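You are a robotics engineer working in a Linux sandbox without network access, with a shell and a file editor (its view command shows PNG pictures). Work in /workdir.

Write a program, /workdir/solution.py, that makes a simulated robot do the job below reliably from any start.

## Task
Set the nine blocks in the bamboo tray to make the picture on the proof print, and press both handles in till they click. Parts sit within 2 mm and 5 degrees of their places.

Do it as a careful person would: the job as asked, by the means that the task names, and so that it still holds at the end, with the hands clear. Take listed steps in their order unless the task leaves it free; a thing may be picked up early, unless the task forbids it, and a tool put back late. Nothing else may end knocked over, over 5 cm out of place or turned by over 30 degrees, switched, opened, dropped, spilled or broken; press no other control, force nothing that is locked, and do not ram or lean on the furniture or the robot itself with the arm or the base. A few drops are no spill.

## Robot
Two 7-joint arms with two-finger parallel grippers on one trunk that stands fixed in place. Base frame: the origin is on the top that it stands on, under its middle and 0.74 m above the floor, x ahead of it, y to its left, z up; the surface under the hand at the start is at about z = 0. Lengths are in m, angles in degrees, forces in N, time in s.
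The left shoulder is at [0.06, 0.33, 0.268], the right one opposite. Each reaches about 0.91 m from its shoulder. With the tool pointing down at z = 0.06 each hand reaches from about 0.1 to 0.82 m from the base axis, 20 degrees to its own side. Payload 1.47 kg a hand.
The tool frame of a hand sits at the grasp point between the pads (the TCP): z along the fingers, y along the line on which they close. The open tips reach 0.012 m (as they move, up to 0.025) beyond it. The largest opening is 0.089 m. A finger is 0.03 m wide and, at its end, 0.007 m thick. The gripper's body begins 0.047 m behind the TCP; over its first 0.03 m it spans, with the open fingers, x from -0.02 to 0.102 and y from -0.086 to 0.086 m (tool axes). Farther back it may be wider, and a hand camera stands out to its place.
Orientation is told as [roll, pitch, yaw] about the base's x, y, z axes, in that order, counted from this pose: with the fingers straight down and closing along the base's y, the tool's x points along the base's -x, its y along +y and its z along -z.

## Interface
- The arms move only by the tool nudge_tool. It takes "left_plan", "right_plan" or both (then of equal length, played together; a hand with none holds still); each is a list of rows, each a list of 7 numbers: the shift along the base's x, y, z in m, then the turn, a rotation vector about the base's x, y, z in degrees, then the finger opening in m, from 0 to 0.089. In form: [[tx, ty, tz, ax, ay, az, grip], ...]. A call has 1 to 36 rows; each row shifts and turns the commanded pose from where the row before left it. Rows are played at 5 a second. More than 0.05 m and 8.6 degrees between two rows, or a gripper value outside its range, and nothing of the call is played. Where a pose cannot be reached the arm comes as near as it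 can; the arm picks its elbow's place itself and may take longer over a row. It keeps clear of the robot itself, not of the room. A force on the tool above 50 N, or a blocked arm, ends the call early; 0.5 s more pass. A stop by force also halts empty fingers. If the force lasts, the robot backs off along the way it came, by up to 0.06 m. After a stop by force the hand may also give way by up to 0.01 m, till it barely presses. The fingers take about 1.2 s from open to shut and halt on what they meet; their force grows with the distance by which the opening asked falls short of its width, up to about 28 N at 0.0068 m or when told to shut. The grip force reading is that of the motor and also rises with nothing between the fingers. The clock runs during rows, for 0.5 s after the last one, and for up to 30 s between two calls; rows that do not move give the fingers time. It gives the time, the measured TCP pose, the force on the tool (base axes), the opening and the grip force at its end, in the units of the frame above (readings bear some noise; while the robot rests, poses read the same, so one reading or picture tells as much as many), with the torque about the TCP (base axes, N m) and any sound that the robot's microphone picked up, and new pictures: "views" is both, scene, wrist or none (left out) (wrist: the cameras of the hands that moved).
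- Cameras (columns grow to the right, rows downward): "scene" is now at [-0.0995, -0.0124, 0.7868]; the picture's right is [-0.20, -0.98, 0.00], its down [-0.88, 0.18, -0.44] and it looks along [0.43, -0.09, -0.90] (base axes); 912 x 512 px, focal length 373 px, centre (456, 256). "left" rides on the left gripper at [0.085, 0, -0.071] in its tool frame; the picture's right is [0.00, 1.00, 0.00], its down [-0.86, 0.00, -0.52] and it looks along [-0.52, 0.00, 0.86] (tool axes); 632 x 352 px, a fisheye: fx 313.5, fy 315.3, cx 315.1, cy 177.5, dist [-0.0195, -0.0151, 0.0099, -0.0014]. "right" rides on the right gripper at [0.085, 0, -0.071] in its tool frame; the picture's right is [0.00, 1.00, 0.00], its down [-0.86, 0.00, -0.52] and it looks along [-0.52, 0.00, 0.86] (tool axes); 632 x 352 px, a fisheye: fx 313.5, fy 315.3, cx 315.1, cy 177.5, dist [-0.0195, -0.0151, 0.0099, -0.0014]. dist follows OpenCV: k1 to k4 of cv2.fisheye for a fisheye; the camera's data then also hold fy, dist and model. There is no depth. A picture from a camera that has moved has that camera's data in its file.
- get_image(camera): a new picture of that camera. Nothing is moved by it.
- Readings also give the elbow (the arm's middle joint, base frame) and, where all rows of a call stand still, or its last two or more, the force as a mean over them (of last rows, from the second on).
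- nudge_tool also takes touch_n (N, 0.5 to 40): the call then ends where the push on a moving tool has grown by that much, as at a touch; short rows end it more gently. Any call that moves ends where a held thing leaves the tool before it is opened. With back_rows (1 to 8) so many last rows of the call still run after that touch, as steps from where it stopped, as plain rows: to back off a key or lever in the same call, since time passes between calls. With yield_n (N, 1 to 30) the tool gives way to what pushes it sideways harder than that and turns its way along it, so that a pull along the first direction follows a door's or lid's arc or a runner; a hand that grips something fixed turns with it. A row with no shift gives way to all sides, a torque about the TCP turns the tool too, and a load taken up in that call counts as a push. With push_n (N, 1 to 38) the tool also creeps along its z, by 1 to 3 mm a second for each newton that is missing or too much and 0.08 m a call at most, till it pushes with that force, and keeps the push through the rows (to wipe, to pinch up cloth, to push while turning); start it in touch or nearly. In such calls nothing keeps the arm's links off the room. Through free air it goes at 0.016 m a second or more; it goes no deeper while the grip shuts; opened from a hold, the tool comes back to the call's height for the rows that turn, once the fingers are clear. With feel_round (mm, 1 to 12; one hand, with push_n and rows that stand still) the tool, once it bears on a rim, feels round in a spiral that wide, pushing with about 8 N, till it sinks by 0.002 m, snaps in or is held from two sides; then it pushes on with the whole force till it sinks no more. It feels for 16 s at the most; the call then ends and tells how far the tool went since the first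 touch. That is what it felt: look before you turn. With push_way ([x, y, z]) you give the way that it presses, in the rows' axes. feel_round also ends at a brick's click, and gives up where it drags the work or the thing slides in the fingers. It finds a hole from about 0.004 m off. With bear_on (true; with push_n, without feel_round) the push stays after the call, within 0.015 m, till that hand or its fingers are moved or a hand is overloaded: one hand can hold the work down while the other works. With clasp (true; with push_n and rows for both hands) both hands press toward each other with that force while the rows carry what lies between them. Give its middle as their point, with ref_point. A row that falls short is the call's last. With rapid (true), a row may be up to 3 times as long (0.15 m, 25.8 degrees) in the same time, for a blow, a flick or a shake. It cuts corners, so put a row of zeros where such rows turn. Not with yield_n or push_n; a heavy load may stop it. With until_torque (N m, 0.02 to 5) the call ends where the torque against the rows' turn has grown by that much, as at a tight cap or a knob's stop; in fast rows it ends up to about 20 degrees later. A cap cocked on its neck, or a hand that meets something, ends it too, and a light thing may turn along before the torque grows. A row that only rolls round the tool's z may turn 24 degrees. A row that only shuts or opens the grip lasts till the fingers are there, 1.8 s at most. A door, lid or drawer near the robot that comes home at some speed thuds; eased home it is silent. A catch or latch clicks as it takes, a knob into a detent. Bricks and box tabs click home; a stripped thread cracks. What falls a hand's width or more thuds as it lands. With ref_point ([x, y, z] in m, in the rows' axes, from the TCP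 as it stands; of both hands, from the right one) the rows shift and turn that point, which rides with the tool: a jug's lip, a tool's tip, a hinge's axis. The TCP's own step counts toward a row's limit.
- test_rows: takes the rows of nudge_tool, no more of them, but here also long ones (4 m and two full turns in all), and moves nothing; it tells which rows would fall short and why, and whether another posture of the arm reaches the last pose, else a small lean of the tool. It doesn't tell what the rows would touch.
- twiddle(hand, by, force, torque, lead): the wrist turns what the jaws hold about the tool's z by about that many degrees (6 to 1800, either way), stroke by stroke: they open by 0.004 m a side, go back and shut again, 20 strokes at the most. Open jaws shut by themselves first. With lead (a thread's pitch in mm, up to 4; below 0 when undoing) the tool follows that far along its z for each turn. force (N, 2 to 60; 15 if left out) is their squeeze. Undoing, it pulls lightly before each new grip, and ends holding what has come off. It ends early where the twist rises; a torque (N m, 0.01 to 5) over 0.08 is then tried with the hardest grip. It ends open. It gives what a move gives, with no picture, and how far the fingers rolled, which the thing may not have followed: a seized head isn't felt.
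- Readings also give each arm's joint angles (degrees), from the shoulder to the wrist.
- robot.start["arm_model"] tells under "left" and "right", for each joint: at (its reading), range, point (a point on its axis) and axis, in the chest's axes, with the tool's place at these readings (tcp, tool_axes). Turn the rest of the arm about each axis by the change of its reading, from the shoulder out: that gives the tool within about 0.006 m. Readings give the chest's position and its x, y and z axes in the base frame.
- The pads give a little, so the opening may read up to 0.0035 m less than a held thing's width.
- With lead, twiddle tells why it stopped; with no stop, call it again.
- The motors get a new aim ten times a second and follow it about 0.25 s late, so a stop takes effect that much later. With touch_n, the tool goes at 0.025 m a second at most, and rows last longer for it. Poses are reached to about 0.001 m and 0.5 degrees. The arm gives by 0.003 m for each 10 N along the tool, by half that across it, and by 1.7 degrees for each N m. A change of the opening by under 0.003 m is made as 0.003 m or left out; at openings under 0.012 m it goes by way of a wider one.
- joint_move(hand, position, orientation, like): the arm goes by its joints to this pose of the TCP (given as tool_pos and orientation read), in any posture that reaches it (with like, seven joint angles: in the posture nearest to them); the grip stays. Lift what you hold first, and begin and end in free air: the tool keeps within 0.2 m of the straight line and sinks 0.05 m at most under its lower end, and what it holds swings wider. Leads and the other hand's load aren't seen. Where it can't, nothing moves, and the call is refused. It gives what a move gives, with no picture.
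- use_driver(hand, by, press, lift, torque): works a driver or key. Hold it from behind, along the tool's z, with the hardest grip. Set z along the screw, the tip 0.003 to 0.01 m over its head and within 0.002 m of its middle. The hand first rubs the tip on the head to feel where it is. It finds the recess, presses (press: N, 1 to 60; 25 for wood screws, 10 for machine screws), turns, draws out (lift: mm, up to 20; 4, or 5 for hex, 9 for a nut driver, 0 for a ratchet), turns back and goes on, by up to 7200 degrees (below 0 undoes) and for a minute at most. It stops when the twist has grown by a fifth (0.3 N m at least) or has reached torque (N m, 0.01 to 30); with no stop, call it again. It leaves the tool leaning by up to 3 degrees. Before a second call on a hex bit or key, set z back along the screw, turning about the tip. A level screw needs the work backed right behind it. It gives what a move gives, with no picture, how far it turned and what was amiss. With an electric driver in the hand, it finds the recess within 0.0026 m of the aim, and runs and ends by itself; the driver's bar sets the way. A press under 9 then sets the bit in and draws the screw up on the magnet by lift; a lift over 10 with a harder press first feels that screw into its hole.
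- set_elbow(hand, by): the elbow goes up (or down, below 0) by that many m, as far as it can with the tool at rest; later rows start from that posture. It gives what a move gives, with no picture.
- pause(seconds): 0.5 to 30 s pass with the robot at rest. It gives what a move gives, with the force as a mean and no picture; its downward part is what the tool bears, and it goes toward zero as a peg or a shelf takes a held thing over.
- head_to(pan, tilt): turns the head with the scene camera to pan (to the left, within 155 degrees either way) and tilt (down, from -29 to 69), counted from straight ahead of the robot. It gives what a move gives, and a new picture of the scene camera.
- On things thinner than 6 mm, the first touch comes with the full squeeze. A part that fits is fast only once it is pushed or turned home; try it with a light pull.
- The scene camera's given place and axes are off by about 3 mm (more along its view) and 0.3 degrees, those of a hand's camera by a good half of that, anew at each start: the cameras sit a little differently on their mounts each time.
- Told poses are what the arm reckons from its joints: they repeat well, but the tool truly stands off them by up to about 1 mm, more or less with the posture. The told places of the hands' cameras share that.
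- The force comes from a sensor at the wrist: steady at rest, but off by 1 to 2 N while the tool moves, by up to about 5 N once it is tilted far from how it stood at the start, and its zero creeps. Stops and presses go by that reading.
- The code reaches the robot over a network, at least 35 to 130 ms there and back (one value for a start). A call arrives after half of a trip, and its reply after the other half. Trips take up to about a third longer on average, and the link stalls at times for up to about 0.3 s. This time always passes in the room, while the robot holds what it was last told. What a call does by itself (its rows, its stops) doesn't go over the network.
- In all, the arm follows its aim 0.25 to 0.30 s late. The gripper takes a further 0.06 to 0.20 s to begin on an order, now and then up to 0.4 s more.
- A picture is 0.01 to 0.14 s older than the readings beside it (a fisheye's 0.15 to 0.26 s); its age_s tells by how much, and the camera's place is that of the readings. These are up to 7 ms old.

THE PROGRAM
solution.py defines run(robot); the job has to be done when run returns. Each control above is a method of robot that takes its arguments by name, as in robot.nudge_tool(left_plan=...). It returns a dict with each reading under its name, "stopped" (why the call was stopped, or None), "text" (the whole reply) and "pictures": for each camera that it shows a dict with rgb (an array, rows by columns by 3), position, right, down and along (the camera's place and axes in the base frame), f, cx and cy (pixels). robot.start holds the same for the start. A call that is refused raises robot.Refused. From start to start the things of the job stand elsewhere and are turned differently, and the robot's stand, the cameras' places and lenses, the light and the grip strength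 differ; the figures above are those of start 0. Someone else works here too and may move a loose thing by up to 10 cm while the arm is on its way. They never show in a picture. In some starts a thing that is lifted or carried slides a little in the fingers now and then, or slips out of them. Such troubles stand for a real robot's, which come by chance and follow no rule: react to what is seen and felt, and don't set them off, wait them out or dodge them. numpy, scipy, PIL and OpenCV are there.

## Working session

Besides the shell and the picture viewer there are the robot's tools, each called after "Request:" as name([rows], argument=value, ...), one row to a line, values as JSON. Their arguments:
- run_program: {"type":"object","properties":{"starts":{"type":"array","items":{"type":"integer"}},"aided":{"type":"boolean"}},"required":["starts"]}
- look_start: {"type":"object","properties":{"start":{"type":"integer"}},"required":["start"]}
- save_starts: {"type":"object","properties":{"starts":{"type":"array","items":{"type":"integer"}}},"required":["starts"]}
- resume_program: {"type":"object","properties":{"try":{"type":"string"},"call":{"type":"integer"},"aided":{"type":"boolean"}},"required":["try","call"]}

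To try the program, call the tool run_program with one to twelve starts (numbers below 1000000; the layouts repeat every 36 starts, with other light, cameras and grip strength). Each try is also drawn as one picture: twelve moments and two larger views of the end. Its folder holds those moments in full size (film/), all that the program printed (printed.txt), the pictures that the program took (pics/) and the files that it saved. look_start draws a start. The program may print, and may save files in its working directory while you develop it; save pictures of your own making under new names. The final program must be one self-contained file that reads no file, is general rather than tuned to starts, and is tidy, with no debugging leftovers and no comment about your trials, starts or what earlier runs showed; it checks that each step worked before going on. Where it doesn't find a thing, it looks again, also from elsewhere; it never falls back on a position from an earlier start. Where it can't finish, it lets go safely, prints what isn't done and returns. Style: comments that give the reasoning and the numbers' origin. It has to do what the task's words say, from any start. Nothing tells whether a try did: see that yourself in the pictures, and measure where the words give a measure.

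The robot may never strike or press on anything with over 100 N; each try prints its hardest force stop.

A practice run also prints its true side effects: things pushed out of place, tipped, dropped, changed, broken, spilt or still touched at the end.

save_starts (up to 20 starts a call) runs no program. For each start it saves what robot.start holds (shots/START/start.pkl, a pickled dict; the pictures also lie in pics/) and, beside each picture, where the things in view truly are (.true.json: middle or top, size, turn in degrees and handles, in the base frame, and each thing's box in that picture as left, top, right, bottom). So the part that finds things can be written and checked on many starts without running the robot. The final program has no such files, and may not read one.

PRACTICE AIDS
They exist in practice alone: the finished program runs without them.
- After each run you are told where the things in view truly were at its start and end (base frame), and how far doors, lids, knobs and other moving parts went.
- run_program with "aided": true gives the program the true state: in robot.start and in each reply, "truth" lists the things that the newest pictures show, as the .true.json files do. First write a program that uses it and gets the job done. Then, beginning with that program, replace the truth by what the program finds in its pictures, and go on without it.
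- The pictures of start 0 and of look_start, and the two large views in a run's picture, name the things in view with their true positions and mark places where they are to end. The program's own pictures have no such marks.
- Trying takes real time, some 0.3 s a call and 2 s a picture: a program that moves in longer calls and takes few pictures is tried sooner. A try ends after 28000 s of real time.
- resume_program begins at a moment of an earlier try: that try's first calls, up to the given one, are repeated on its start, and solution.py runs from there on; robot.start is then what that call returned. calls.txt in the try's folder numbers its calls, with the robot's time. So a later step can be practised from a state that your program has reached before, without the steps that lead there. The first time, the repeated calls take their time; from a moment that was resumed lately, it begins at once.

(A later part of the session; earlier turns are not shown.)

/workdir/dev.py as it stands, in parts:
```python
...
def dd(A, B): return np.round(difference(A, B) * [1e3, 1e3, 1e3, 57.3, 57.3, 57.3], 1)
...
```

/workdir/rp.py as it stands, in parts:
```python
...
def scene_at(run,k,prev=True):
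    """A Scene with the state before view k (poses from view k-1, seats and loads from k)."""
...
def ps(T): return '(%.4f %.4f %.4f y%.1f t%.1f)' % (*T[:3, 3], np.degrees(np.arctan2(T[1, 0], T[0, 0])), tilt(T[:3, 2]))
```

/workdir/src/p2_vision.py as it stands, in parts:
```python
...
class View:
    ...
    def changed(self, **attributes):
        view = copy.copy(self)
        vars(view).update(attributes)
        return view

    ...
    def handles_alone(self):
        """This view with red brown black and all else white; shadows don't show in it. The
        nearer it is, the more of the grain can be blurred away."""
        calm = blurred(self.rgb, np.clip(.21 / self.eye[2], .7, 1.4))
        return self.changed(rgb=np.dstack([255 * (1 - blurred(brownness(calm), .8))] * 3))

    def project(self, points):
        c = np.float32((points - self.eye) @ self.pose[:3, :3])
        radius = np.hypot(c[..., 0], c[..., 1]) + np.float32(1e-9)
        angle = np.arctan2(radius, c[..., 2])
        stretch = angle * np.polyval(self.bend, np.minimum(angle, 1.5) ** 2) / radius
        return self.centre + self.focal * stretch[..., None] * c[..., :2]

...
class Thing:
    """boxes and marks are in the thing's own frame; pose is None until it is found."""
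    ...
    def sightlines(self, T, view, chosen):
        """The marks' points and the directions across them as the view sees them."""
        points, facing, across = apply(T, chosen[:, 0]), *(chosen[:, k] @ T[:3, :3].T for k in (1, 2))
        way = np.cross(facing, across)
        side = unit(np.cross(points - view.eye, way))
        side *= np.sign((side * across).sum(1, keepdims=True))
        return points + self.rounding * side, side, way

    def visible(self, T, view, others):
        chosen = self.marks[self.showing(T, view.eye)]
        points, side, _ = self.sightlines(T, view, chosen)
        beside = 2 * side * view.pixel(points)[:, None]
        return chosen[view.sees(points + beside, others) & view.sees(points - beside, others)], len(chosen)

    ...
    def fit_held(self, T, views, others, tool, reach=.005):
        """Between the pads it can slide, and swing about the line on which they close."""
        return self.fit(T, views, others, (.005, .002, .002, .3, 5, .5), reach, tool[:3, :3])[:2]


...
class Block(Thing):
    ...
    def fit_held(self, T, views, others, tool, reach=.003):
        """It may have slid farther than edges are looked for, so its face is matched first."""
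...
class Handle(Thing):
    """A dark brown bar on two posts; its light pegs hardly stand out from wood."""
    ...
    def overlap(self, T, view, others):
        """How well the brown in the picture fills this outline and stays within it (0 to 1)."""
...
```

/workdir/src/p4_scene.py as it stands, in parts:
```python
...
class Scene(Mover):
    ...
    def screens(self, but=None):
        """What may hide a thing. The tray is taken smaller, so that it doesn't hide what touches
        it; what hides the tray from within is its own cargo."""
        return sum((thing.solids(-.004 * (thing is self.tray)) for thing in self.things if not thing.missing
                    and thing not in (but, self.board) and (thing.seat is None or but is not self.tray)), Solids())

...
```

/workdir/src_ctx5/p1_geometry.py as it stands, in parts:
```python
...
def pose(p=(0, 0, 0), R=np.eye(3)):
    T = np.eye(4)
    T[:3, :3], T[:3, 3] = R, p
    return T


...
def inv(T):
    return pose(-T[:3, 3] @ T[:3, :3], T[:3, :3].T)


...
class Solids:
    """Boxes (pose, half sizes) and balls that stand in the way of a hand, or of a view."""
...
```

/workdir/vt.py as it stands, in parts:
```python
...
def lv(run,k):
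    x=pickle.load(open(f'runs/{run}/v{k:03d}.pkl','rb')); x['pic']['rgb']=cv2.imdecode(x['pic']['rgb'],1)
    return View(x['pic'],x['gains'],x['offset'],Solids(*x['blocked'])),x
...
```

View /workdir/tmp/a.jpg

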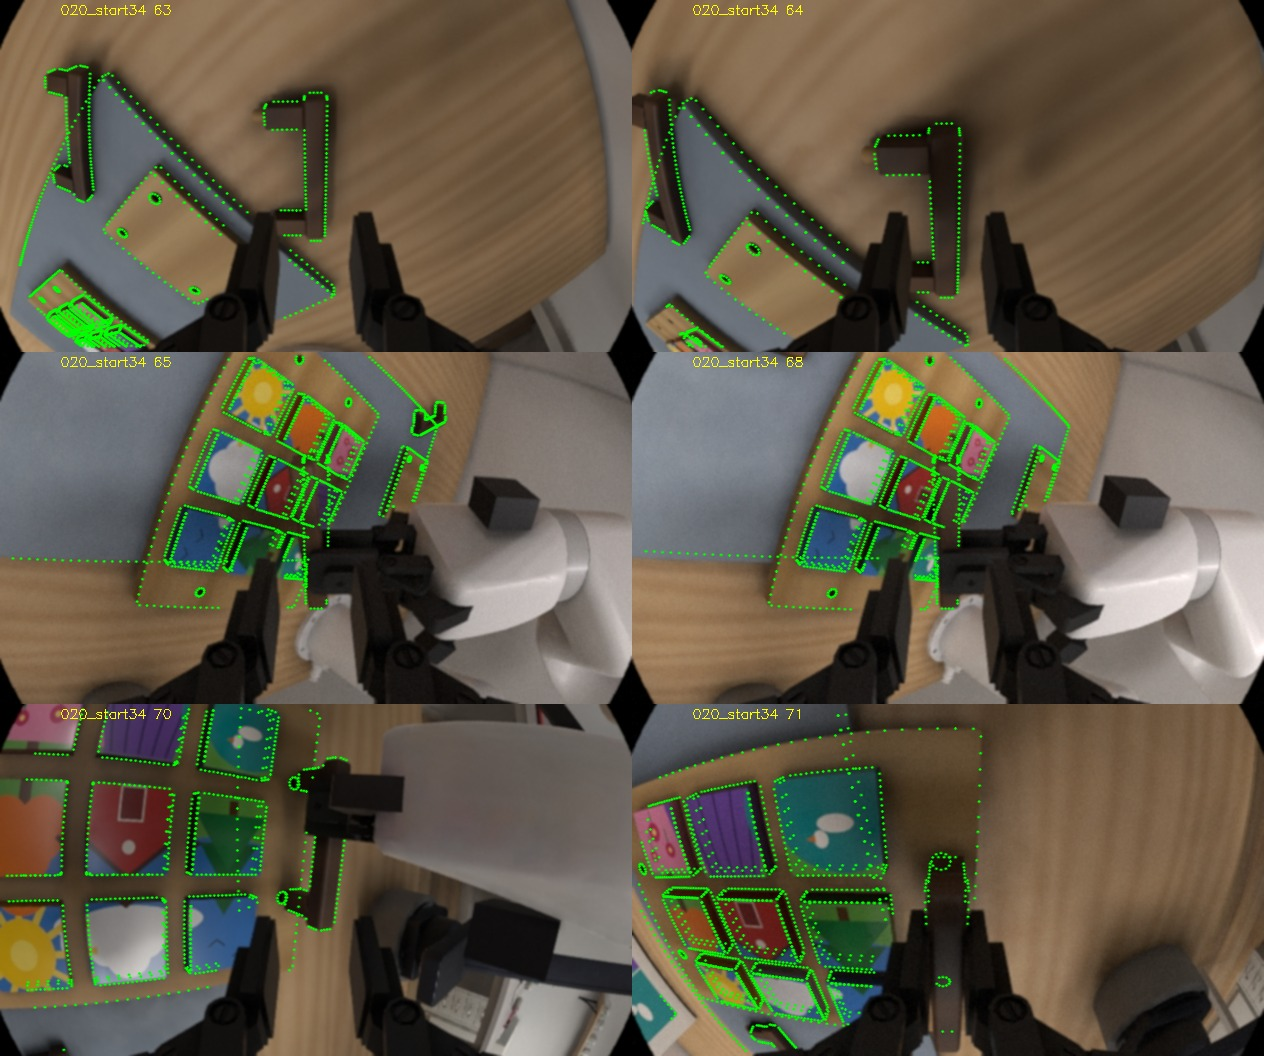

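```bash
cd /workdir; sed -n 420,640p src/p2_vision.py
```

```text
    return np.array([pose(shift) for shift in lattice(*[np.linspace(-most, most, count)] * 2, [0])])


def signature(faces):
    """Unit vectors that say what faces (..., n, n, 3) look like. Half is their layout of hue,
    which glare leaves alone; half is their pattern, less smooth waves of white light."""
    n = faces.shape[-2]
    waves = unit(np.cos(np.pi * np.outer(range(n // 4), np.arange(n) + .5) / n))
    waves = np.float32(np.kron(waves, waves))
    colours = np.swapaxes(faces.reshape(*faces.shape[:-3], n * n, 3), -1, -2)
    hue = colours - colours.mean(-2, keepdims=True)
    pattern = colours - colours.mean(-1, keepdims=True)
    pattern = pattern - (pattern.mean(-2, keepdims=True) @ waves.T) @ waves
    return np.concatenate([unit(part.reshape(*faces.shape[:-3], -1)) for part in (hue, pattern)], -1) * .5 ** .5


class Block(Thing):
    """One block, known by its tile of the print."""
    COARSE, FINE = 10, 24
    width, depth = 2 * BLOCK[0], POCKET_DEPTH
    release = .052           # 3 mm a side, and the 7 mm of a finger, fit the 14 mm between blocks

    def __init__(self, row, column, tile):
        tile = np.float32(tile)
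        gy, gx = np.gradient(blurred(tile, 1.), axis=(0, 1))
        angle = np.arctan2(2 * (gx * gy).sum(-1), (gx ** 2 - gy ** 2).sum(-1)) / 2
        step = gx * np.cos(angle)[..., None] + gy * np.sin(angle)[..., None]
        strength = np.linalg.norm(step, axis=-1)
        x, y = np.meshgrid(*[np.arange(len(tile))] * 2)
        behind, ahead = (cv2.remap(strength, *np.float32([x + s * np.cos(angle), y + s * np.sin(angle)]),
                                   cv2.INTER_LINEAR) for s in (-1, 1))
        crest = (strength > np.maximum(behind, ahead)) & (strength > .06 * tile.mean())
        crest[:3] = crest[-3:] = crest[:, :3] = crest[:, -3:] = False
        drawing = marks(face_points(len(tile), FACE)[crest] + BLOCK[2] * Z, Z,
                        np.dstack([np.cos(angle), -np.sin(angle), 0 * angle])[crest], unit(step[crest]))
        super().__init__(f'block in row {row + 1}, column {column + 1}', [(pose(), BLOCK)],
                         np.vstack([box_marks(0 * Z, BLOCK - .0004, .003), drawing[::len(drawing) // 60 + 1]]))
        self.seats = [pose(((column - 1) * PITCH, (1 - row) * PITCH, BLOCK[2] - POCKET_DEPTH))]
        # A block that is turned left by quarter turns shows its tile turned that way.
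        self.looks = {n: signature(np.array([np.rot90(cv2.resize(
            blurred(tile, .35 * len(tile) / n), (n, n), interpolation=cv2.INTER_LINEAR), k) for k in range(4)]))
            for n in (self.COARSE, self.FINE)}

    @staticmethod
    def faces(view, poses, n):
        """What the view shows where the faces of blocks at these poses would be."""
        points = apply(poses, face_points(n, FACE).reshape(-1, 3) + BLOCK[2] * Z)
        image = blurred(view.rgb, .3 * 2 * BLOCK[0] / n / view.pixel(poses[0, :3, 3]))
        return signature(view.sample(points, image).reshape(-1, n, n, 3))

    def likeness(self, view, poses):
        """For each pose: how like this block the view is there, turned by 0 to 3 quarters."""
        return self.faces(view, poses, self.FINE) @ self.looks[self.FINE].T

    def shows_at(self, T, view, others):
        """Is it there, to 1.5 mm, and the right way round?"""
        likeness = self.likeness(view, T @ shifts(.0015, 3)).max(0)
        return likeness.argmax() == 0 and likeness[0] > .75

    def check(self, T, view, others, supports, reach):
        """A tile like the sun looks much the same turned and shifted. So every quarter turn that
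        comes near the best is fitted, each from its own best shift."""
        trials = T @ shifts(.0045, 7)
        rough, found = self.likeness(view, trials), []
        for quarter in np.flatnonzero(rough.max(0) >= max(rough.max() - .12, min(rough.max(), .7))):
            T = trials[rough[:, quarter].argmax()] @ turn(Z, 90 * quarter)
            T, support, shown = self.fit(T, [view], others, (.01, .01, .006, 10, 10, 10), reach)
            likeness = self.likeness(view, T[None])[0]
            found.append((T, min(support + .3, ramp(likeness[0], .45, 1)) * (likeness.argmax() == 0), shown))
        T, quality, shown = max(found, key=lambda entry: entry[1])
        return self.settled(T, view, supports, 14 * view.pixel(T[:3, 3])), quality * ramp(shown, .4, .7), shown

    def fit_held(self, T, views, others, tool, reach=.003):
        """It may have slid farther than edges are looked for, so its face is matched first."""
        in_hand = inv(tool) @ T
        trials = np.array([tool @ varied(in_hand, np.r_[x, 0, z, 0, swing, 0]) for x, z, swing in lattice(
            np.linspace(-.0075, .0075, 11), np.linspace(-.003, .009, 7), (-.2, -.1, 0, .1, .2))])
        starts = (T, trials[self.likeness(views[0], trials)[:, 0].argmax()])
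        return max((super(Block, self).fit_held(start, views, others, tool, reach) for start in starts),
                   key=lambda fit: fit[1])


class Back(Thing):
    """Any block that has fallen on its face: a plain square. Its frame has +z on that back."""
    width, release, seats, sure = Block.width, Block.release, [], .77

    def __init__(self):
        super().__init__('block that lies face down', [(pose(), BLOCK)], box_marks(0 * Z, BLOCK - .0004, .003))

    @staticmethod
    def plainness(T, view, half):
        """1 if that square is painted or white, unlike an empty pocket, and has no step of
        colour in it, as every tile has; glare is smooth."""
        face = view.sample(apply(T, face_points(14, half) + BLOCK[2] * Z),
                           blurred(view.rgb, .001 / view.pixel(T[:3, 3])))
        step = max(np.abs(np.diff(face, 2, axis)).max() for axis in (0, 1))
        painted = np.maximum(vividness(face), ramp(chroma(face)[..., 1], -.2, -.1)).mean()
        return ramp(step / (face.max(-1).mean() + 20), .2, .1) * ramp(painted, .5, .9)

    def guesses(self, view, patches):
        return [T @ turn(Z, yaw) for T in patches if self.plainness(T, view, .012) > .5 for yaw in range(0, 90, 15)]

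    def check(self, T, view, others, supports, reach):
        for share in (1.5, 1):
            T, support, shown = self.fit(T, [view], others, (.01, .01, .006, 10, 10, 15), share * reach)
        clear = tilt(T[:3, 2]) < 40 and view.blur(T[:3, 3]) < FAR
        quality = support * self.plainness(T, view, .02) * ramp(shown, .4, .7) * clear
        return self.settled(T, view, supports, 14 * view.pixel(T[:3, 3])), quality, shown


def painted_patches(view, top, block, supports):
    """Level poses of blocks, at the patches that are painted or white."""
    paint = np.maximum(vividness(top.rgb), ramp(top.relative_light(), 1.2, 1.4))
    radius = np.linalg.norm(stencil_points(.044, 0), axis=-1)
    stencil = contrast_stencil(radius < .023, .5 * (radius > .034) * (radius < .044))
    return [block.settled(at @ pose(-BLOCK[2] * Z), view, supports, .03)
            for score, at in top.peaks(paint, lambda yaw: stencil, [0], 14, .035) if score > .15]


def block_guesses(view, patches, blocks):
    """Poses at which each of the blocks may be: the patches are matched with its tile at all
    turns, level and tipped."""
    tips = [pose()] + [turn(axis, 16) for axis in (X, Y, -X, -Y)]
    trials = np.array([pose(BLOCK[2] * Z) @ shift @ tip @ turn(Z, yaw) @ pose(-BLOCK[2] * Z) for tip in tips
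                       for shift in shifts(.009, 7) for yaw in range(0, 90, 10)])
    guesses = {block: [] for block in blocks}
    for at in patches:
        faces = Block.faces(view, at @ trials, Block.COARSE)
        for block in blocks:
            likeness = (faces @ block.looks[Block.COARSE].T).reshape(len(tips), -1)
            for tip, best in enumerate(likeness.argmax(1)):
                T = at @ trials[tip * len(trials) // len(tips) + best // 4] @ turn(Z, 90 * (best % 4))
                guesses[block].append((likeness[tip, best], T))
    return {block: [T for likeness, T in sorted(found, key=lambda entry: -entry[0])[:5] if likeness > .65]
            for block, found in guesses.items()}


class Handle(Thing):
    """A dark brown bar on two posts; its light pegs hardly stand out from wood."""
    rounding, heart, sure = .0015, BAR_AT, .45
    width, depth, release = 2 * BAR[0], PEG_LENGTH, .028

    def __init__(self, number):
        parts = [(BAR_AT, BAR)] + [(np.array([0, y, POST_Z]), POST) for y in (-HOLE_Y, HOLE_Y)]
        pegs = [(pose((0, y, HANDLE_FOOT + PEG_LENGTH / 2)), np.array([PEG_R, PEG_R, PEG_LENGTH / 2]))
                for y in (-HOLE_Y, HOLE_Y)]
        super().__init__(f'handle {number}', [(pose(middle), half) for middle, half in parts] + pegs,
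                         np.vstack([box_marks(middle, half - self.rounding, .003, BRIGHTER) for middle, half in parts]))
        self.seats = [flat(x, 0, POST[2] - POST_Z, yaw) for x in (-HOLE_X, HOLE_X) for yaw in (0, 180)]

    def showing(self, T, eye):
        """Only its outline shows: edges with the face beyond turned away, and no part behind."""
        eye = apply(inv(T), eye)
        ray = unit(self.marks[:, 0] - eye)
        side = self.marks[:, 1] * np.abs((self.marks[:, 2] * ray).sum(1, keepdims=True))
        side = unit(side + self.marks[:, 2] * np.abs((self.marks[:, 1] * ray).sum(1, keepdims=True)))
        past = self.marks[:, 0] + (self.rounding + .0015) * side
        return (((self.marks[:, 1] * ray).sum(1) < 0) & ((self.marks[:, 4] * ray).sum(1) > 0)
                & ~Solids(self.boxes[:3]).hide(eye, eye + 2 * (past - eye)))

    def guesses(self, view, top):
        """Brown bars, each taken as a handle's at all the ways in which it can lie or stand."""
        def stencil(yaw):
            x, y, _ = np.abs(stencil_points(.070, yaw)).transpose(2, 0, 1)
            return contrast_stencil((x < .007) & (y < .052),
                                    ((np.abs(x - .021) < .005) & (y < .028)) | ((x < .01) & (np.abs(y - .065) < .004)))
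        found = []
        for score, at in top.peaks(brownness(blurred(top.rgb, .7)), stencil, range(0, 180, 6), 4, .025):
            for roll in (90, -90, 0, 180) * (score > .25):
                T = pose(R=at[:3, :3]) @ turn(Y, roll) @ pose(-BAR_AT)
                height = BOARD[2] - apply(T, self.outline[:, :3])[:, 2].min()
                found.append(shifted(T, view.at_height(at[:3, 3], height)))
        return found

    def overlap(self, T, view, others):
        """How well the brown in the picture fills this outline and stays within it (0 to 1)."""
        ray = unit(T[:3, 3] - view.eye)
        across = unit(np.cross(ray, T[:3, 1]))
        points = T[:3, 3] + lattice(np.arange(-.04, .04, .002), np.arange(-.07, .07, .002)) @ [
            across, np.cross(across, ray)]
        points = points[view.sees(points, others)]
        inside, near = (Solids(self.solids(grown, T).boxes[:3]).hide(view.eye, 2 * points - view.eye)
                        for grown in (-.001, .003))
        around = Solids(self.solids(.02, T).boxes[:3]).hide(view.eye, 2 * points - view.eye) & ~near
        if not inside.any():
            return 0.
        brown = ramp(view.handles_alone.sample(points[None])[0, :, 0], 200, 130)
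        return brown[inside].sum() / (inside.sum() + brown[around].sum())

    def rested(self, T, view, supports):
        """Its outline tells little of how it is tipped. But it either stands straight, or lies
        as low as what is under it allows."""
        along = unit(T[:3, 1] * [1, 1, 0])
        bar = pose(apply(T, BAR_AT), np.c_[np.cross(along, Z), along, Z])
        roll = 90 * round(np.degrees(np.arctan2(T[:3, 2] @ bar[:3, 0], T[2, 2])) / 90)
        tips = lattice(range(-14, 15, 2), range(-30, 31, 3) if abs(roll) == 90 else [0])
        poses = bar @ stacked(0, Rotation.from_euler('XY', tips + (0, roll), degrees=True).as_matrix()) @ pose(-BAR_AT)
        weight_at = apply(poses, [.6 * BAR_AT])[:, 0, 2] - supports.headroom(apply(poses, self.outline[:, :3]))
        return self.settled(poses[weight_at.argmin()], view, supports, .03)

    def support_at(self, T, views, others):
        return self.fit(T, views, others, (.0003, .0003, .0003, .3, .3, .3), .0015)[1]

    def shows_at(self, T, view, others):
        return self.support_at(T, [view], others) > self.sure

    def fit_held(self, T, views, others, tool, reach=.008):
        T, _ = super().fit_held(T, [view.handles_alone for view in views], others, tool, reach)
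        return super().fit_held(T, views, others, tool, .0015)

    def check(self, T, view, others, supports, reach):
        T = self.settled(T, view, supports, .03)
        for share, tipped in ((2, 10), (1, 1)):
            T, _, _ = self.fit(T, [view.handles_alone], others, (.01, .01, .001, tipped, tipped, 15), share * reach)
            T = self.rested(T, view, supports)
        T, support, shown = self.fit(T, [view], others, (.003, .003, .0005, .5, .5, 5), .0015)
        # Seen from an end, one that stands looks just like one on its back, which is far rarer.
        likely = .8 if tilt(T[:3, 2]) > 150 else 1
        return T, likely * support * self.overlap(T, view, others) * ramp(shown, .4, .7), shown
```

```bash
cd /workdir; cat vt.py; cat > tmp/t20.py <<'E'
import sys; sys.path.insert(0,'/workdir')
from rp import *
run='020_start34'
ims=[]
for k,box in ((65,(220,60,420,290)),(68,(220,60,420,290)),(70,(230,20,430,250)),(71,(215,100,415,330))):
    v,x=lv(run,k)
    h=[n for n in ('handle 1','handle 2') if x['things'][n][2] is not None][0]
    T=x['things'][h][0]
    H=Handle(1)
    a=np.clip(v.rgb*1.6,0,255).astype(np.uint8); b=np.clip(v.handles_alone.rgb,0,255).astype(np.uint8)
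    row=[]
    for im,ov in ((a,0),(a,1),(b,1)):
        im=cv2.resize(im[box[1]:box[3],box[0]:box[2]],None,fx=2,fy=2,interpolation=cv2.INTER_CUBIC)
        if ov:
            m,_=H.visible(T,v,Solids())
            for p in v.project(H.sightlines(T,v,m)[0]): cv2.circle(im,tuple(int(q) for q in (p+.5-box[:2])*2),1,(0,255,0),-1)
        row.append(im)
    ims.append(np.vstack(row))
cv2.imwrite('tmp/a.jpg',np.hstack(ims)[...,::-1])
E
python3 tmp/t20.py
```

```text
import pickle,time,glob,numpy as np,cv2,sys
np.set_printoptions(precision=3,suppress=True,linewidth=200)
for p in('p1_geometry','p2_vision','p3_motion'): exec(compile(open(f'/workdir/src/{p}.py').read(),p,'exec'))
from survey2 import truth
from mont import mont
Arm.spread_postures=lambda s:None
def arms(s):
    d=pickle.load(open(f'shots/{s%36}/start.pkl','rb')); return d,{k:Arm(k,d) for k in('left','right')}
def mkview(pic,last,A,side,gains=(1,1,1),err=(0,0,0)):
    for a in A.values(): a.read(last)
    o=A['left' if side=='right' else 'right']; a=A[side]
    own=Solids(moved_boxes(a.tool,[(T,h+.002) for T,h in finger_boxes(a.width)]),moved_balls(a.tool,finger_balls(a.width)[finger_balls(a.width)[:,3]>0]))
    return View(pic,gains,err,own+o.solids()+MAST+Solids(balls=np.vstack([x.column_balls() for x in A.values()]+[a.arm_balls(a.q)[0][0][:13]])))
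def draw(view,items,scale=2,others=Solids()):
    im=cv2.resize(np.uint8(np.clip(view.rgb[...,::-1],0,255)),None,fx=scale,fy=scale,interpolation=cv2.INTER_CUBIC)
    for th,T in items:
        ch,_=th.visible(T,view,others); P,_,_=th.sightlines(T,view,ch)
        for u in (view.project(P)+.5)*scale-.5: cv2.circle(im,(int(u[0]*16),int(u[1]*16)),12,(0,255,0),-1,cv2.LINE_AA,4)
    return im
def best(th,guesses,view,others=Solids(),sup=None,reach=.005):
    r=[th.check(T,view,others,sup,reach) for T in guesses]
    return max(r,key=lambda x:x[1]) if r else (None,0,0)
def true_print(th):
    p=th['proof print']; return flat(*p['centre'][:2],0,p['yaw'])@pose((.003,-.0965+.0695,.124))@turn(X,60)
def dd(A,B): return np.round(difference(A,B)*[1e3,1e3,1e3,57.3,57.3,57.3],1)
def tiles_from(view,T,n=48):
    return [Block(r,c,view.sample(apply(T,face_points(n,TILE/2)+[(c-1)*TILE,(1-r)*TILE,0]))) for r in range(3) for c in range(3)]
COL='blue white yellow green red orange teal purple pink'.split()
def loadrun(run):
    s=int(run.split('start')[1]); d,A=arms(s); V=[]
    for f in sorted(glob.glob(run+'/v*.pkl')):
        x=pickle.load(open(f,'rb')); V.append((f.split('/')[-1][:-4],mkview(x['pic'],x['last'],A,x['side'],white_balance(d['pictures'][x['side']]['rgb']))))
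    return s,V

def true_sup(th):
    t=th['picture work board']; B=flat(*t['centre'][:2],HOLDER_TOP,t['yaw'])@pose((.29,0,0)); t=th['bamboo tray']; G=flat(*t['centre'][:2],TRAY_TOP,t['yaw'])
    return Solids([(pose((0,0,-.5)),np.array([2,2,.5])),(B@pose((-.29,0,BOARD[2]-HOLDER_TOP)),BOARD-[.003,.003,0]),(B@pose((0,0,-.005)),HOLDER-[.003,.026,0]),(G@pose((0,0,-.012)),TRAY-[.003,.003,0])])
def load1(s,n):
    d,A=arms(s); x=pickle.load(open(f'runs/009_start{s}/{n}.pkl','rb')); return mkview(x['pic'],x['last'],A,x['side'],white_balance(d['pictures'][x['side']]['rgb']))
def lv(run,k):
    x=pickle.load(open(f'runs/{run}/v{k:03d}.pkl','rb')); x['pic']['rgb']=cv2.imdecode(x['pic']['rgb'],1)
    return View(x['pic'],x['gains'],x['offset'],Solids(*x['blocked'])),x
def mkthing(n):
    return {'print':Print,'tray':make_tray,'board':make_board}[n]() if n in('print','tray','board') else Back() if n=='back' else Handle(1) if 'handle' in n else Block(*divmod(COL.index(n),3),np.ones((48,48,3)))
def showv(run,k,scale=1,names=None):
    v,x=lv(run,k); it=[(mkthing(n),t[0]) for n,t in x['things'].items() if t[0] is not None and not t[1] and (names is None or n in names)]
    im=draw(v,it,scale); cv2.putText(im,f'{run} {k}',(60,14),0,.45,(0,255,255),1); return im
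```

View /workdir/tmp/a.jpg

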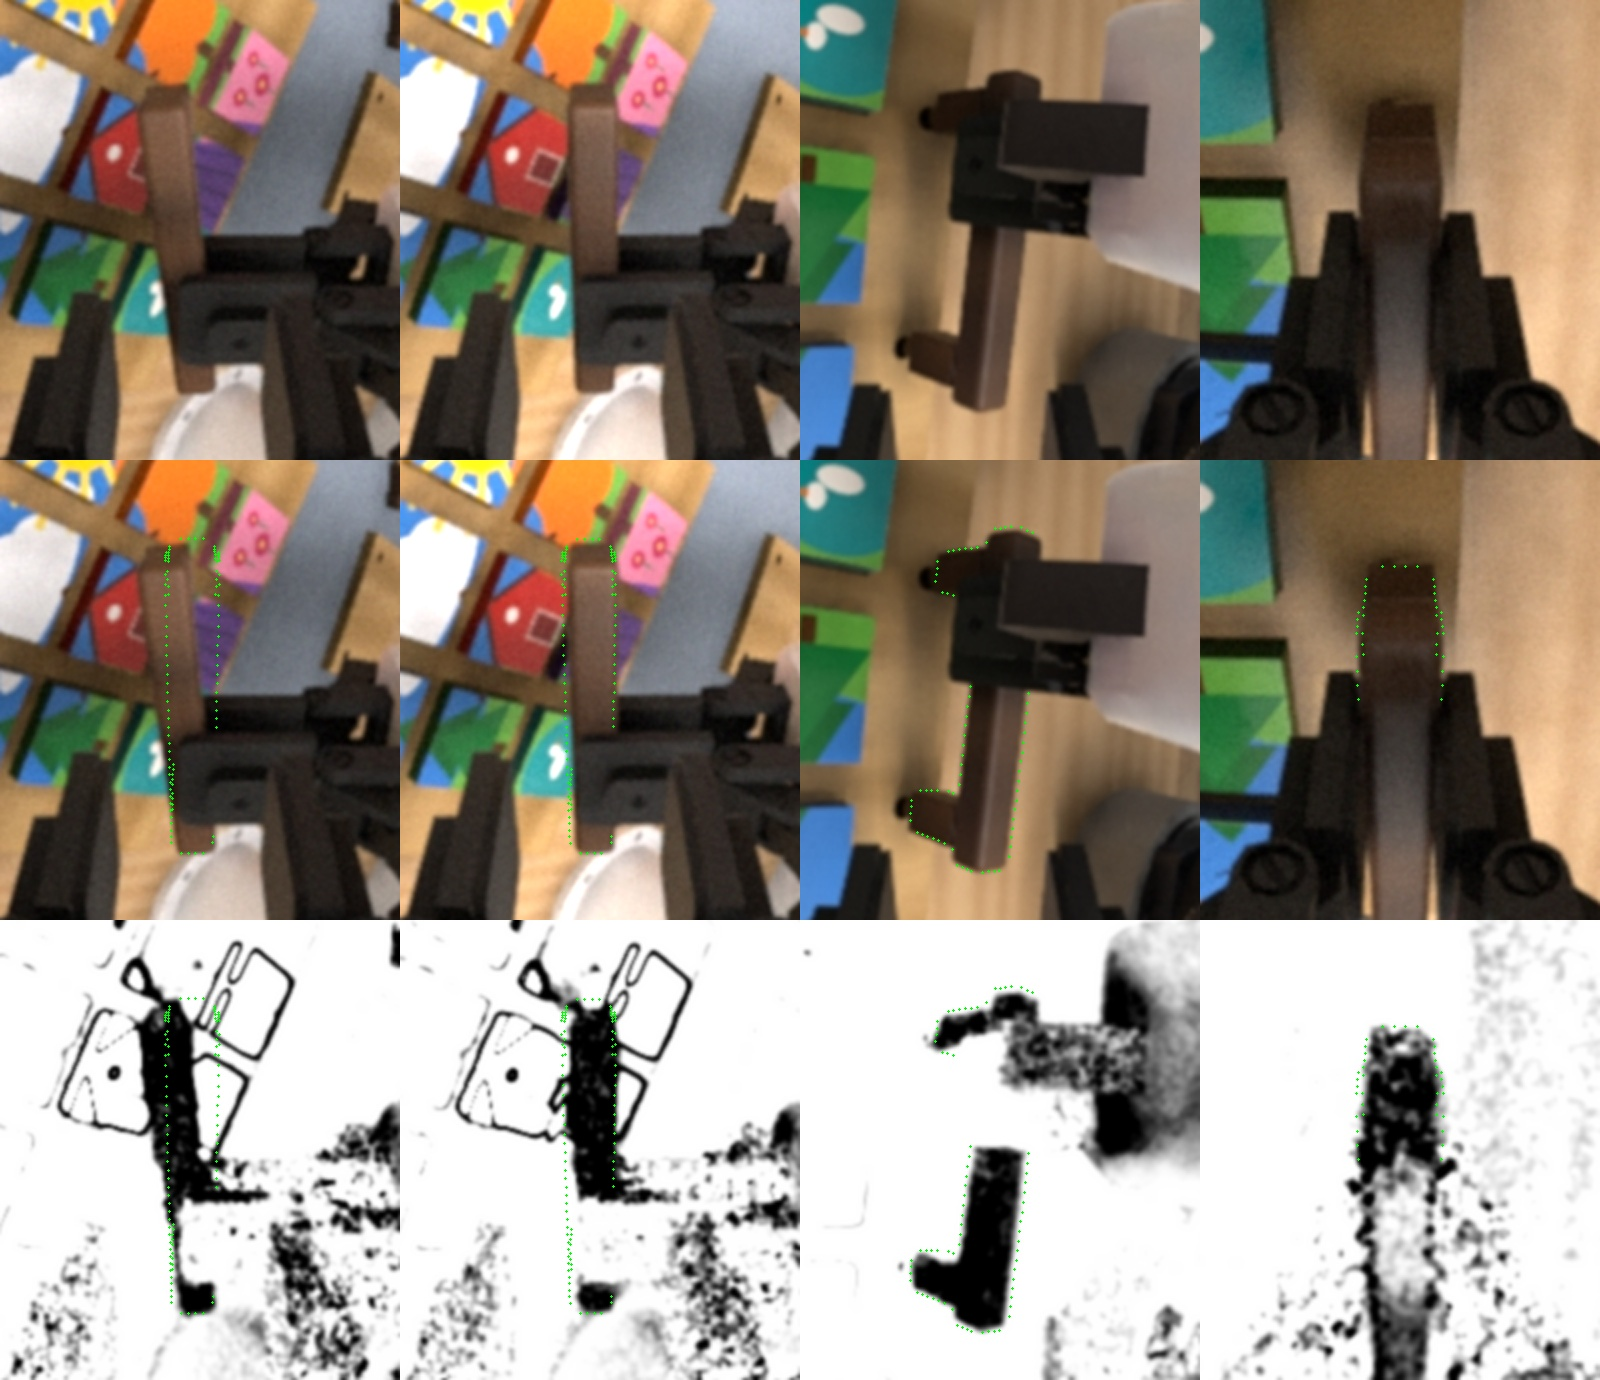

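```bash
cd /workdir; cat > tmp/t21.py <<'E'
import sys; sys.path.insert(0,'/workdir')
from rp import *
run='020_start34'
s,v,x,N=scene_at(run,70,False); s1,v1,x1,N1=scene_at(run,71,False)
H=N1['handle 1']; tool=x1['tool']
side=v.changed(pose=N1['tray'].pose@inv(N['tray'].pose)@v.pose)
print(ps(N['tray'].pose),ps(N1['tray'].pose))
T0=H.pose; o=s1.screens(H)
for views in ([side],[v1],[side,v1]):
    Ta,sa=Thing.fit_held(H,T0,[w.handles_alone for w in views],o,tool,.008)
    Tb,sb=Thing.fit_held(H,Ta,views,o,tool,.0015)
    print(dd(T0,Ta),sa,dd(T0,Tb),sb,[H.overlap(Tb,w,o) for w in views])
E
python3 tmp/t21.py; grep -h "not seen in the fingers" runs/01[6-9]*/log.txt runs/020*/log.txt | wc -l;  grep -c "not seen in the fingers" runs/01[6-9]*/log.txt runs/020*/log.txt | grep -v ":0"
```

```text
(0.2667 -0.1330 0.0255 y-8.8 t1.0) (0.2666 -0.1339 0.0255 y-8.5 t0.6)
[ 0.4  0.4 -0.6 -0.6  0.1 -0. ] 0.4340808603874262 [-0.6 -0.6 -0.6  0.   0.  -0. ] 0.7058353542007889 [np.float64(0.9373341012508312)]
[ 0.1  0.5  0.2 -0.8  0.1 -0. ] 0.38379840003270216 [-0.4 -0.2 -0.1 -0.6  0.1 -0.1] 0.502016601625813 [np.float64(0.7003862148353118)]
[ 0.3  0.4 -0.7 -0.5  0.1 -0. ] 0.4174184471027756 [-0.4 -0.6 -0.4 -0.2  0.   0. ] 0.6157230543988683 [np.float64(0.9363906535696476), np.float64(0.7056553140641999)]
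6
runs/017_start0/log.txt:1
runs/017_start13/log.txt:3
runs/020_start34/log.txt:2
```

```bash
cd /workdir; cat src/p1_geometry.py
```

```text
import collections
import contextlib
import copy
import functools
import itertools
import re

import cv2
import numpy as np
from scipy.sparse.csgraph import dijkstra
from scipy.spatial.distance import cdist
from scipy.spatial.transform import Rotation

# ------------------------------------------------------------------------------------------
# The parts, in m, as measured in rectified close-up pictures
# ------------------------------------------------------------------------------------------
BLOCK = np.array([.023, .023, .006])     # half sizes; a block's frame is at its middle, with the
#                                          picture on +z, its right along +x and its top along +y
FACE = .0228                             # half width of that picture
TRAY = np.array([.124, .098, .008])      # half sizes; the tray's frame is on its top face
POCKET, PITCH, POCKET_DEPTH = .0236, .060, .004          # half width: 0.6 mm of play a side
HOLE_X, HOLE_Y, HOLE_R = .108, .040, .00425
BOARD = np.array([.350, .125, .0055])    # half sizes; the board's frame is on top of the holder,
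HOLDER = np.array([.0445, .054, .005])   # a plate with four holes near the board's +x end
HOLDER_AT, HOLDER_HOLE_X = .290, .028
BOARD_TOP = 2 * BOARD[2]
HOLDER_TOP, TRAY_TOP = BOARD_TOP + 2 * HOLDER[2], BOARD_TOP + 2 * TRAY[2]
# The print is a square card that leans back; its frame is at the middle of its picture.
TILE, CARD, CARD_ABOVE, PRINT_HEIGHT, PRINT_SLOPE = .082, .150, .011, .124, 60
# A handle's frame is at its middle, y along the bar, z up when it stands.
BAR_AT, BAR, BAR_ROUND = np.array([0, 0, .0155]), np.array([.007, .052, .0065]), .002
POST_Z, POST = -.0025, np.array([.0068, .0068, .0115])
PEG_R, PEG_LENGTH, HANDLE_FOOT = .004, .008, -.022
LOOSE_DEPTH = .007                       # how far the pegs go in before the catch resists

X, Y, Z = np.eye(3)
DOWN = np.diag([-1., 1., -1.])           # the tool's axes at orientation [0, 0, 0]


# ------------------------------------------------------------------------------------------
# Poses (4 x 4 matrices) and solids
# ------------------------------------------------------------------------------------------
def pose(p=(0, 0, 0), R=np.eye(3)):
    T = np.eye(4)
    T[:3, :3], T[:3, 3] = R, p
    return T


def turn(axis, degrees):
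    """A pose that only turns about an axis through the origin."""
    return pose(R=Rotation.from_rotvec(np.radians(degrees) * np.asarray(axis, float)).as_matrix())


def flat(x, y, z, yaw):
    return pose((x, y, z)) @ turn(Z, yaw)


def levelled(T, z):
    return flat(*T[:2, 3], z, np.degrees(np.arctan2(T[1, 0], T[0, 0])))


def squared(R):
    """The nearest pose that is made of quarter turns."""
    return pose(R=max(Rotation.create_group('O').as_matrix(), key=lambda Q: (Q * R).sum()))


def inv(T):
    return pose(-T[:3, 3] @ T[:3, :3], T[:3, :3].T)


def apply(T, points):
    """Points (n, 3) under one pose, or under each of a stack of poses."""
    return np.asarray(points) @ np.swapaxes(T[..., :3, :3], -1, -2) + (
        T[:3, 3] if T.ndim == 2 else T[..., None, :3, 3])


def shifted(T, by):
    return pose(by) @ T


def varied(T, x):
    """T shifted by x[:3] and turned about its own origin by the rotation vector x[3:] (rad)."""
    return pose(T[:3, 3] + x[:3], Rotation.from_rotvec(x[3:]).as_matrix() @ T[:3, :3])


def difference(A, B):
    """The x for which varied(A, x) is B."""
    return np.r_[B[:3, 3] - A[:3, 3], Rotation.from_matrix(B[:3, :3] @ A[:3, :3].T).as_rotvec()]


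def apart(A, B):
    """Distance (m) and angle (degrees) between two poses."""
    d = difference(A, B)
    return np.linalg.norm(d[:3]), np.degrees(np.linalg.norm(d[3:]))


def tilt(axis):
    """Degrees between a unit vector and straight up."""
    return np.degrees(np.arccos(np.clip(axis[2], -1, 1)))


def unit(v):
    return v / np.maximum(np.linalg.norm(v, axis=-1, keepdims=True), 1e-12)


def lattice(*axes):
    return np.array(list(itertools.product(*axes)), float)


def ball_row(a, b, radius, n):
    return np.c_[np.linspace(a, b, n), np.full(n, radius)]


def dots(points):
    """Points as balls (x, y, z, radius) of no size."""
    return np.c_[points, np.zeros(len(points))]


def moved_balls(T, balls):
    centres = apply(T, balls[:, :3])
    return np.concatenate([centres, np.broadcast_to(balls[:, 3:], centres.shape[:-1] + (1,))], -1)


def moved_boxes(T, boxes):
    return [(T @ at, half) for at, half in boxes]


class Solids:
    """Boxes (pose, half sizes) and balls that stand in the way of a hand, or of a view."""

    def __init__(self, boxes=(), balls=()):
        self.boxes, self.balls = list(boxes), np.reshape(balls, (-1, 4))
        poses = np.reshape([inv(T) for T, _ in self.boxes], (-1, 4, 4))
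        self.into = poses[:, :3].transpose(2, 1, 0).reshape(4, 3 * len(poses))
        self.half = np.reshape([half for _, half in self.boxes], (-1, 3)).T

    def __add__(self, other):
        return Solids(self.boxes + other.boxes, np.vstack([self.balls, other.balls]))

    def local(self, points):
        """The points in the frame of each box, as (points, 3, boxes)."""
        return (points @ self.into[:3] + self.into[3]).reshape(len(points), *self.half.shape)

    def gap(self, balls):
        """The least distance to any solid, for each set (..., n, 4) of balls."""
        every = balls.reshape(-1, 4)
        d = np.abs(self.local(every[:, :3])) - self.half
        to_boxes = np.sqrt((np.maximum(d, 0) ** 2).sum(1)) + np.minimum(d.max(1), 0)
        to_balls = cdist(every[:, :3], self.balls[:, :3]) - self.balls[:, 3]
        least = np.minimum(to_boxes.min(1, initial=1), to_balls.min(1, initial=1))
        return (least - every[:, 3]).reshape(balls.shape[:-1]).min(-1)

    def headroom(self, points):
        """How far each set (..., n, 3) of points could sink before it meets a level box."""
        local = self.local(points.reshape(-1, 3))
        over = (np.abs(local[:, :2]) < self.half[:2]).all(1)
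        return np.where(over, local[:, 2] - self.half[2], 1).reshape(*points.shape[:-2], -1).min(-1)

    def hide(self, eye, points):
        """For each point: does the line from the eye to it pass through a solid?"""
        start = self.local(eye[None])
        way = self.local(points) - start + 1e-12
        a, b = (-self.half - start) / way, (self.half - start) / way
        enters, leaves = np.minimum(a, b).max(1), np.maximum(a, b).min(1)
        to = self.balls[:, :3] - eye
        along = unit(points - eye) @ to.T
        near = np.clip(along, 0, np.linalg.norm(points - eye, axis=1, keepdims=True))
        return (((enters < leaves) & (enters < 1) & (leaves > 0)).any(1)
                | ((to ** 2).sum(1) - 2 * near * along + near ** 2 < self.balls[:, 3] ** 2).any(1))


# ------------------------------------------------------------------------------------------
# The robot's shape and kinematics
# ------------------------------------------------------------------------------------------
# Link offsets: robot.start["arm_model"] wound back to all joints at zero, where the axes
# are z, y, z, y, z, y, z. The left arm counts its z joints the other way round.
UPPER, FORE, WRIST = np.array([[.0525, 0, .293], [-.0775, 0, .3425], [-.076, 0, .2468]])
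FLIP = np.diag([-1., -1., 1.])
CAMERA_AT = np.array([.085, 0, -.071])                   # in the tool's frame
CAMERA_AXES = np.array([[0, 1, 0], [-.8564, 0, -.5163], [-.5163, 0, .8564]]).T

# Outlines as balls (x, y, z, radius), laid over side views of the robot. These are links 2 to 6
# of the right arm, each in its own frame; the left arm is its mirror image.
LINK_BALLS = [
    np.vstack([ball_row((0, .07, 0), (0, .07, .11), .049, 3), [[0, .03, 0, .05], [0, .02, .115, .05]]]),
    np.vstack([ball_row((0, 0, .16), (.015, 0, .225), .048, 2), [[.0525, .005, .293, .054]]]),
    np.vstack([ball_row((0, -.075, 0), (-.0775, -.075, .085), .049, 3),
               ball_row((-.0775, -.025, .085), (-.0775, 0, .145), .048, 2)]),
    np.vstack([ball_row((0, 0, -.15), (0, -.015, -.11), .043, 2),
               ball_row((0, -.05, -.07), (0, -.058, 0), .037, 3)]),
    np.vstack([ball_row((-.076, 0, .075), (-.076, 0, -.015), .043, 4),
               [[-.035, 0, .01, .045], [0, 0, 0, .038]]])]
BODY_BALLS = np.vstack([ball_row((0, -.032, -.068), (0, .032, -.068), .027, 4),
                        ball_row((0, -.022, -.100), (0, .022, -.100), .035, 3),
                        ball_row((0, -.014, -.135), (0, .014, -.135), .040, 2),
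                        ball_row((-.043, 0, -.092), (-.043, 0, -.110), .019, 2),
                        ball_row((.048, 0, -.113), (.072, 0, -.098), .012, 3),
                        [[.093, 0, -.081, .021]]])
# The mast between the arms: a foot, a bracket that juts forward and a pole that leans back.
MAST = Solids([(pose((-.016, 0, .096)), np.array([.094, .026, .014]))],
              np.vstack([ball_row((0, 0, 0), (0, 0, .035), .053, 3),
                         ball_row((0, 0, .1), (-.16, 0, .72), .024, 26),
                         ball_row((-.15, 0, .72), (-.12, 0, .85), .085, 3)]))


def tip_reach(width):
    """How far the finger tips stand beyond the TCP (touched down on the table at each opening)."""
    return float(np.interp(width, [0, .014, .030, .046, .058, .070, .089],
                           [.0250, .0252, .0250, .0235, .0215, .0188, .0123]))


def finger_boxes(width):
    """The fingers in the tool's frame: a thin end, and a thicker part 8 mm farther back."""
    tip = tip_reach(width)
    return [box for s in (-1, 1) for box in (
        (pose((0, s * (width / 2 + .0035), tip - .020)), np.array([.015, .0035, .020])),
        (pose((0, s * (width / 2 + .0060), tip - .026)), np.array([.015, .0060, .018])))]


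def finger_balls(width):
    """Points on the fingers' edges, and balls on their linkages, in the tool's frame."""
    tip, inner = tip_reach(width), width / 2
    across = np.linspace(-.015, .015, 7)
    points = np.vstack([lattice(across[1:-1], (inner, inner + .007), [tip]),
                        lattice(across[::6], (inner, inner + .007), [tip - .002]),
                        lattice(across[::2], (inner, inner + .012), tip - np.array([.009, .02, .035]))])
    knuckle = (0, np.interp(width, [.014, .059, .089], [.046, .064, .074]),
               np.interp(width, [.014, .059, .089], [-.046, -.056, -.067]))
    one = np.vstack([dots(points), ball_row((0, inner + .009, tip - .05), knuckle, .014, 3)])
    return np.vstack([one, one * [1, -1, 1, 1]])


def axis_turns(axis, angles):
    """A stack of rotation matrices about the y (1) or z (2) axis."""
    i, j = (2, 0) if axis == 1 else (0, 1)
    R = np.zeros((len(angles), 3, 3))
    R[:, axis, axis] = 1
    R[:, i, i] = R[:, j, j] = np.cos(angles)
    R[:, j, i] = np.sin(angles)
    R[:, i, j] = -R[:, j, i]
    return R


def stacked(p, R):
    T = np.tile(np.eye(4), (len(R), 1, 1))
    T[:, :3, :3], T[:, :3, 3] = R, p
    return T


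class Kinematics:
    """One arm. Joint angles are in degrees, as the robot reads them."""

    def __init__(self, side, start):
        model = start['arm_model'][side]
        self.shoulder = np.add(start['chest position'], model['point'][0])
        self.signs = np.where(np.arange(7) % 2 == 0, np.sign(model['axis'][0][2]), 1.)
        self.low, self.high = np.array(model['range']).T
        self.link_balls = [balls * [1, self.signs[0], 1, 1] for balls in LINK_BALLS]

    def links(self, q):
        """Poses of links 2 to 6 and of the tool, for postures (n, 7)."""
        a = np.radians(np.atleast_2d(q) * self.signs).T
        R = list(itertools.accumulate((axis_turns(2 - j % 2, a[j]) for j in range(7)), np.matmul))
        elbow = self.shoulder + R[2] @ UPPER
        wrist = elbow + R[3] @ FORE
        return [stacked(p, r) for p, r in (
            (self.shoulder, R[1]), (self.shoulder, R[2]), (elbow, R[3]), (wrist, R[4]),
            (wrist, R[5]), (wrist + R[5] @ WRIST, R[6] @ FLIP))]

    def solve(self, T, step=3.):
        """All postures (n, 7) that reach T, for the last joint in steps. That joint fixes the
        wrist point, its distance the elbow angle, and the right angle between the fifth and
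        the sixth axis the elbow's swivel (two ways); the shoulder can follow in two ways."""
        a7 = np.radians(np.arange(self.low[6] + 1, self.high[6], step))
        R6 = T[:3, :3] @ FLIP @ axis_turns(2, -a7)
        reach = T[:3, 3] - R6 @ WRIST - self.shoulder
        upper, fore = np.linalg.norm(UPPER), np.linalg.norm(FORE)
        bend = ((reach ** 2).sum(1) - upper ** 2 - fore ** 2) / (2 * upper * fore)
        a4 = (np.arccos(np.clip(bend, -1, 1)) + np.arctan2(UPPER[0], UPPER[2])
              - np.arctan2(FORE[0], FORE[2]))
        R4 = axis_turns(1, a4)
        local = UPPER + R4 @ FORE
        lean = np.arctan2(local[:, 0], local[:, 2])[:, None]
        n, sixth = unit(reach), R6[:, :, 1]
        c = (n * sixth).sum(1)
        e = unit(sixth - c[:, None] * n)
        k = -c / np.sqrt(1 - c ** 2 + 1e-12) / np.tan(a4 - lean[:, 0])
        possible = (np.abs(bend) < 1) & (np.abs(k) < 1)
        found = []
        for swivel in (-1, 1):
            m = k[:, None] * e + swivel * np.sqrt(np.clip(1 - k ** 2, 0, 1))[:, None] * np.cross(n, e)
            R3 = np.stack([np.sin(lean) * n + np.cos(lean) * m, np.cross(n, m),
                           np.cos(lean) * n - np.sin(lean) * m], -1)
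            R = np.swapaxes(R3 @ R4, 1, 2) @ R6
            a5, a6 = np.arctan2(-R[:, 0, 1], R[:, 1, 1]), np.arctan2(-R[:, 2, 0], R[:, 2, 2])
            for s in (-1, 1):
                a = np.c_[np.arctan2(s * R3[:, 1, 2], s * R3[:, 0, 2]),
                          s * np.arccos(np.clip(R3[:, 2, 2], -1, 1)),
                          np.arctan2(s * R3[:, 2, 1], -s * R3[:, 2, 0]), a4, a5, a6, a7]
                found.append(np.degrees(a[possible]) * self.signs)
        q = np.vstack(found)
        return q[self.slack(q) > 0]

    def slack(self, q):
        """Degrees to the nearest joint limit."""
        return np.minimum(q - self.low, self.high - q).min(-1)

    def arm_balls(self, q):
        """The moving links as balls (postures, balls, 4), and the tool's poses."""
        *links, tool = self.links(q)
        return np.concatenate([moved_balls(*pair) for pair in zip(links, self.link_balls)], 1), tool

    def column_balls(self):
        """The column that carries the shoulder, all as wide as its flange, and the plugs at its back."""
        foot = self.shoulder * [1, 1, 0]
        return np.vstack([ball_row(foot, foot + .17 * Z, .064, 7), ball_row(foot + .2 * Z, self.shoulder, .049, 3),
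                          ball_row(foot + [-.05, 0, .02], foot + [-.08, 0, .02], .032, 2)])
```

```bash
cd /workdir; cat >> tmp/t21.py <<'E'
v.handles_alone
side=v.changed(pose=N1['tray'].pose@inv(N['tray'].pose)@v.pose)
print(H.fit_held(T0,[side],o,tool)[1], H.fit_held(T0,[v1],o,tool)[1])
print(x1['tool'],x1['things']['handle 1'])
s0,v0,x0,N0=scene_at(run,69,False); print(ps(N0['tray'].pose))
E
python3 tmp/t21.py; diff runs/020_start34/solution.py solution.py && echo same; awk '$1>735 && $1<775' runs/020_start34/log.txt | cut -c1-250
```

```text
(0.2667 -0.1330 0.0255 y-8.8 t1.0) (0.2666 -0.1339 0.0255 y-8.5 t0.6)
[ 0.4  0.4 -0.6 -0.6  0.1 -0. ] 0.4340808603874262 [-0.6 -0.6 -0.6  0.   0.  -0. ] 0.7058353542007889 [np.float64(0.9373341012508312)]
[ 0.1  0.5  0.2 -0.8  0.1 -0. ] 0.38379840003270216 [-0.4 -0.2 -0.1 -0.6  0.1 -0.1] 0.502016601625813 [np.float64(0.7003862148353118)]
[ 0.3  0.4 -0.7 -0.5  0.1 -0. ] 0.4174184471027756 [-0.4 -0.6 -0.4 -0.2  0.   0. ] 0.6157230543988683 [np.float64(0.9363906535696476), np.float64(0.7056553140641999)]
0.3261424865630687 0.502016601625813
[[-0.151 -0.988  0.011  0.154]
 [-0.988  0.151  0.    -0.137]
 [-0.002 -0.01  -1.     0.079]
 [ 0.     0.     0.     1.   ]] (array([[-0.988, -0.151, -0.011,  0.157],
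       [ 0.151, -0.988, -0.   , -0.117],
       [-0.01 , -0.002,  1.   ,  0.046],
       [ 0.   ,  0.   ,  0.   ,  1.   ]]), False, array([[-0.   ,  1.   ,  0.   , -0.02 ],
       [ 1.   ,  0.   ,  0.   ,  0.   ],
       [ 0.   ,  0.   , -1.   ,  0.033],
       [ 0.   ,  0.   ,  0.   ,  1.   ]]), None)
(0.2667 -0.1337 0.0254 y-8.7 t0.5)
same
 738.2 view 69 call 496 left eye [ 0.144 -0.221  0.211] 0.4s MOVED 10 handle 2(0.3664 0.0497 0.0177 y-2.0 t90.0)err 0.4 6.7 -0.3 yaw -7.0 tilt 90
 746.0   touch z 0.0792 off [-0.9 -0.5 -0.4 -0.3 -0.1  0. ] F [ 0.   0.5 -0.4] True
 751.0 view 70 call 505 right eye [ 0.287 -0.14   0.198] 0.2s
 752.4 view 71 call 507 left eye [ 0.14  -0.221  0.149] 0.3s
 752.4   TROUBLE the handle 1 is not seen in the fingers
 752.4   SET ASIDE handle 1
 772.5 == PICK handle 1
```

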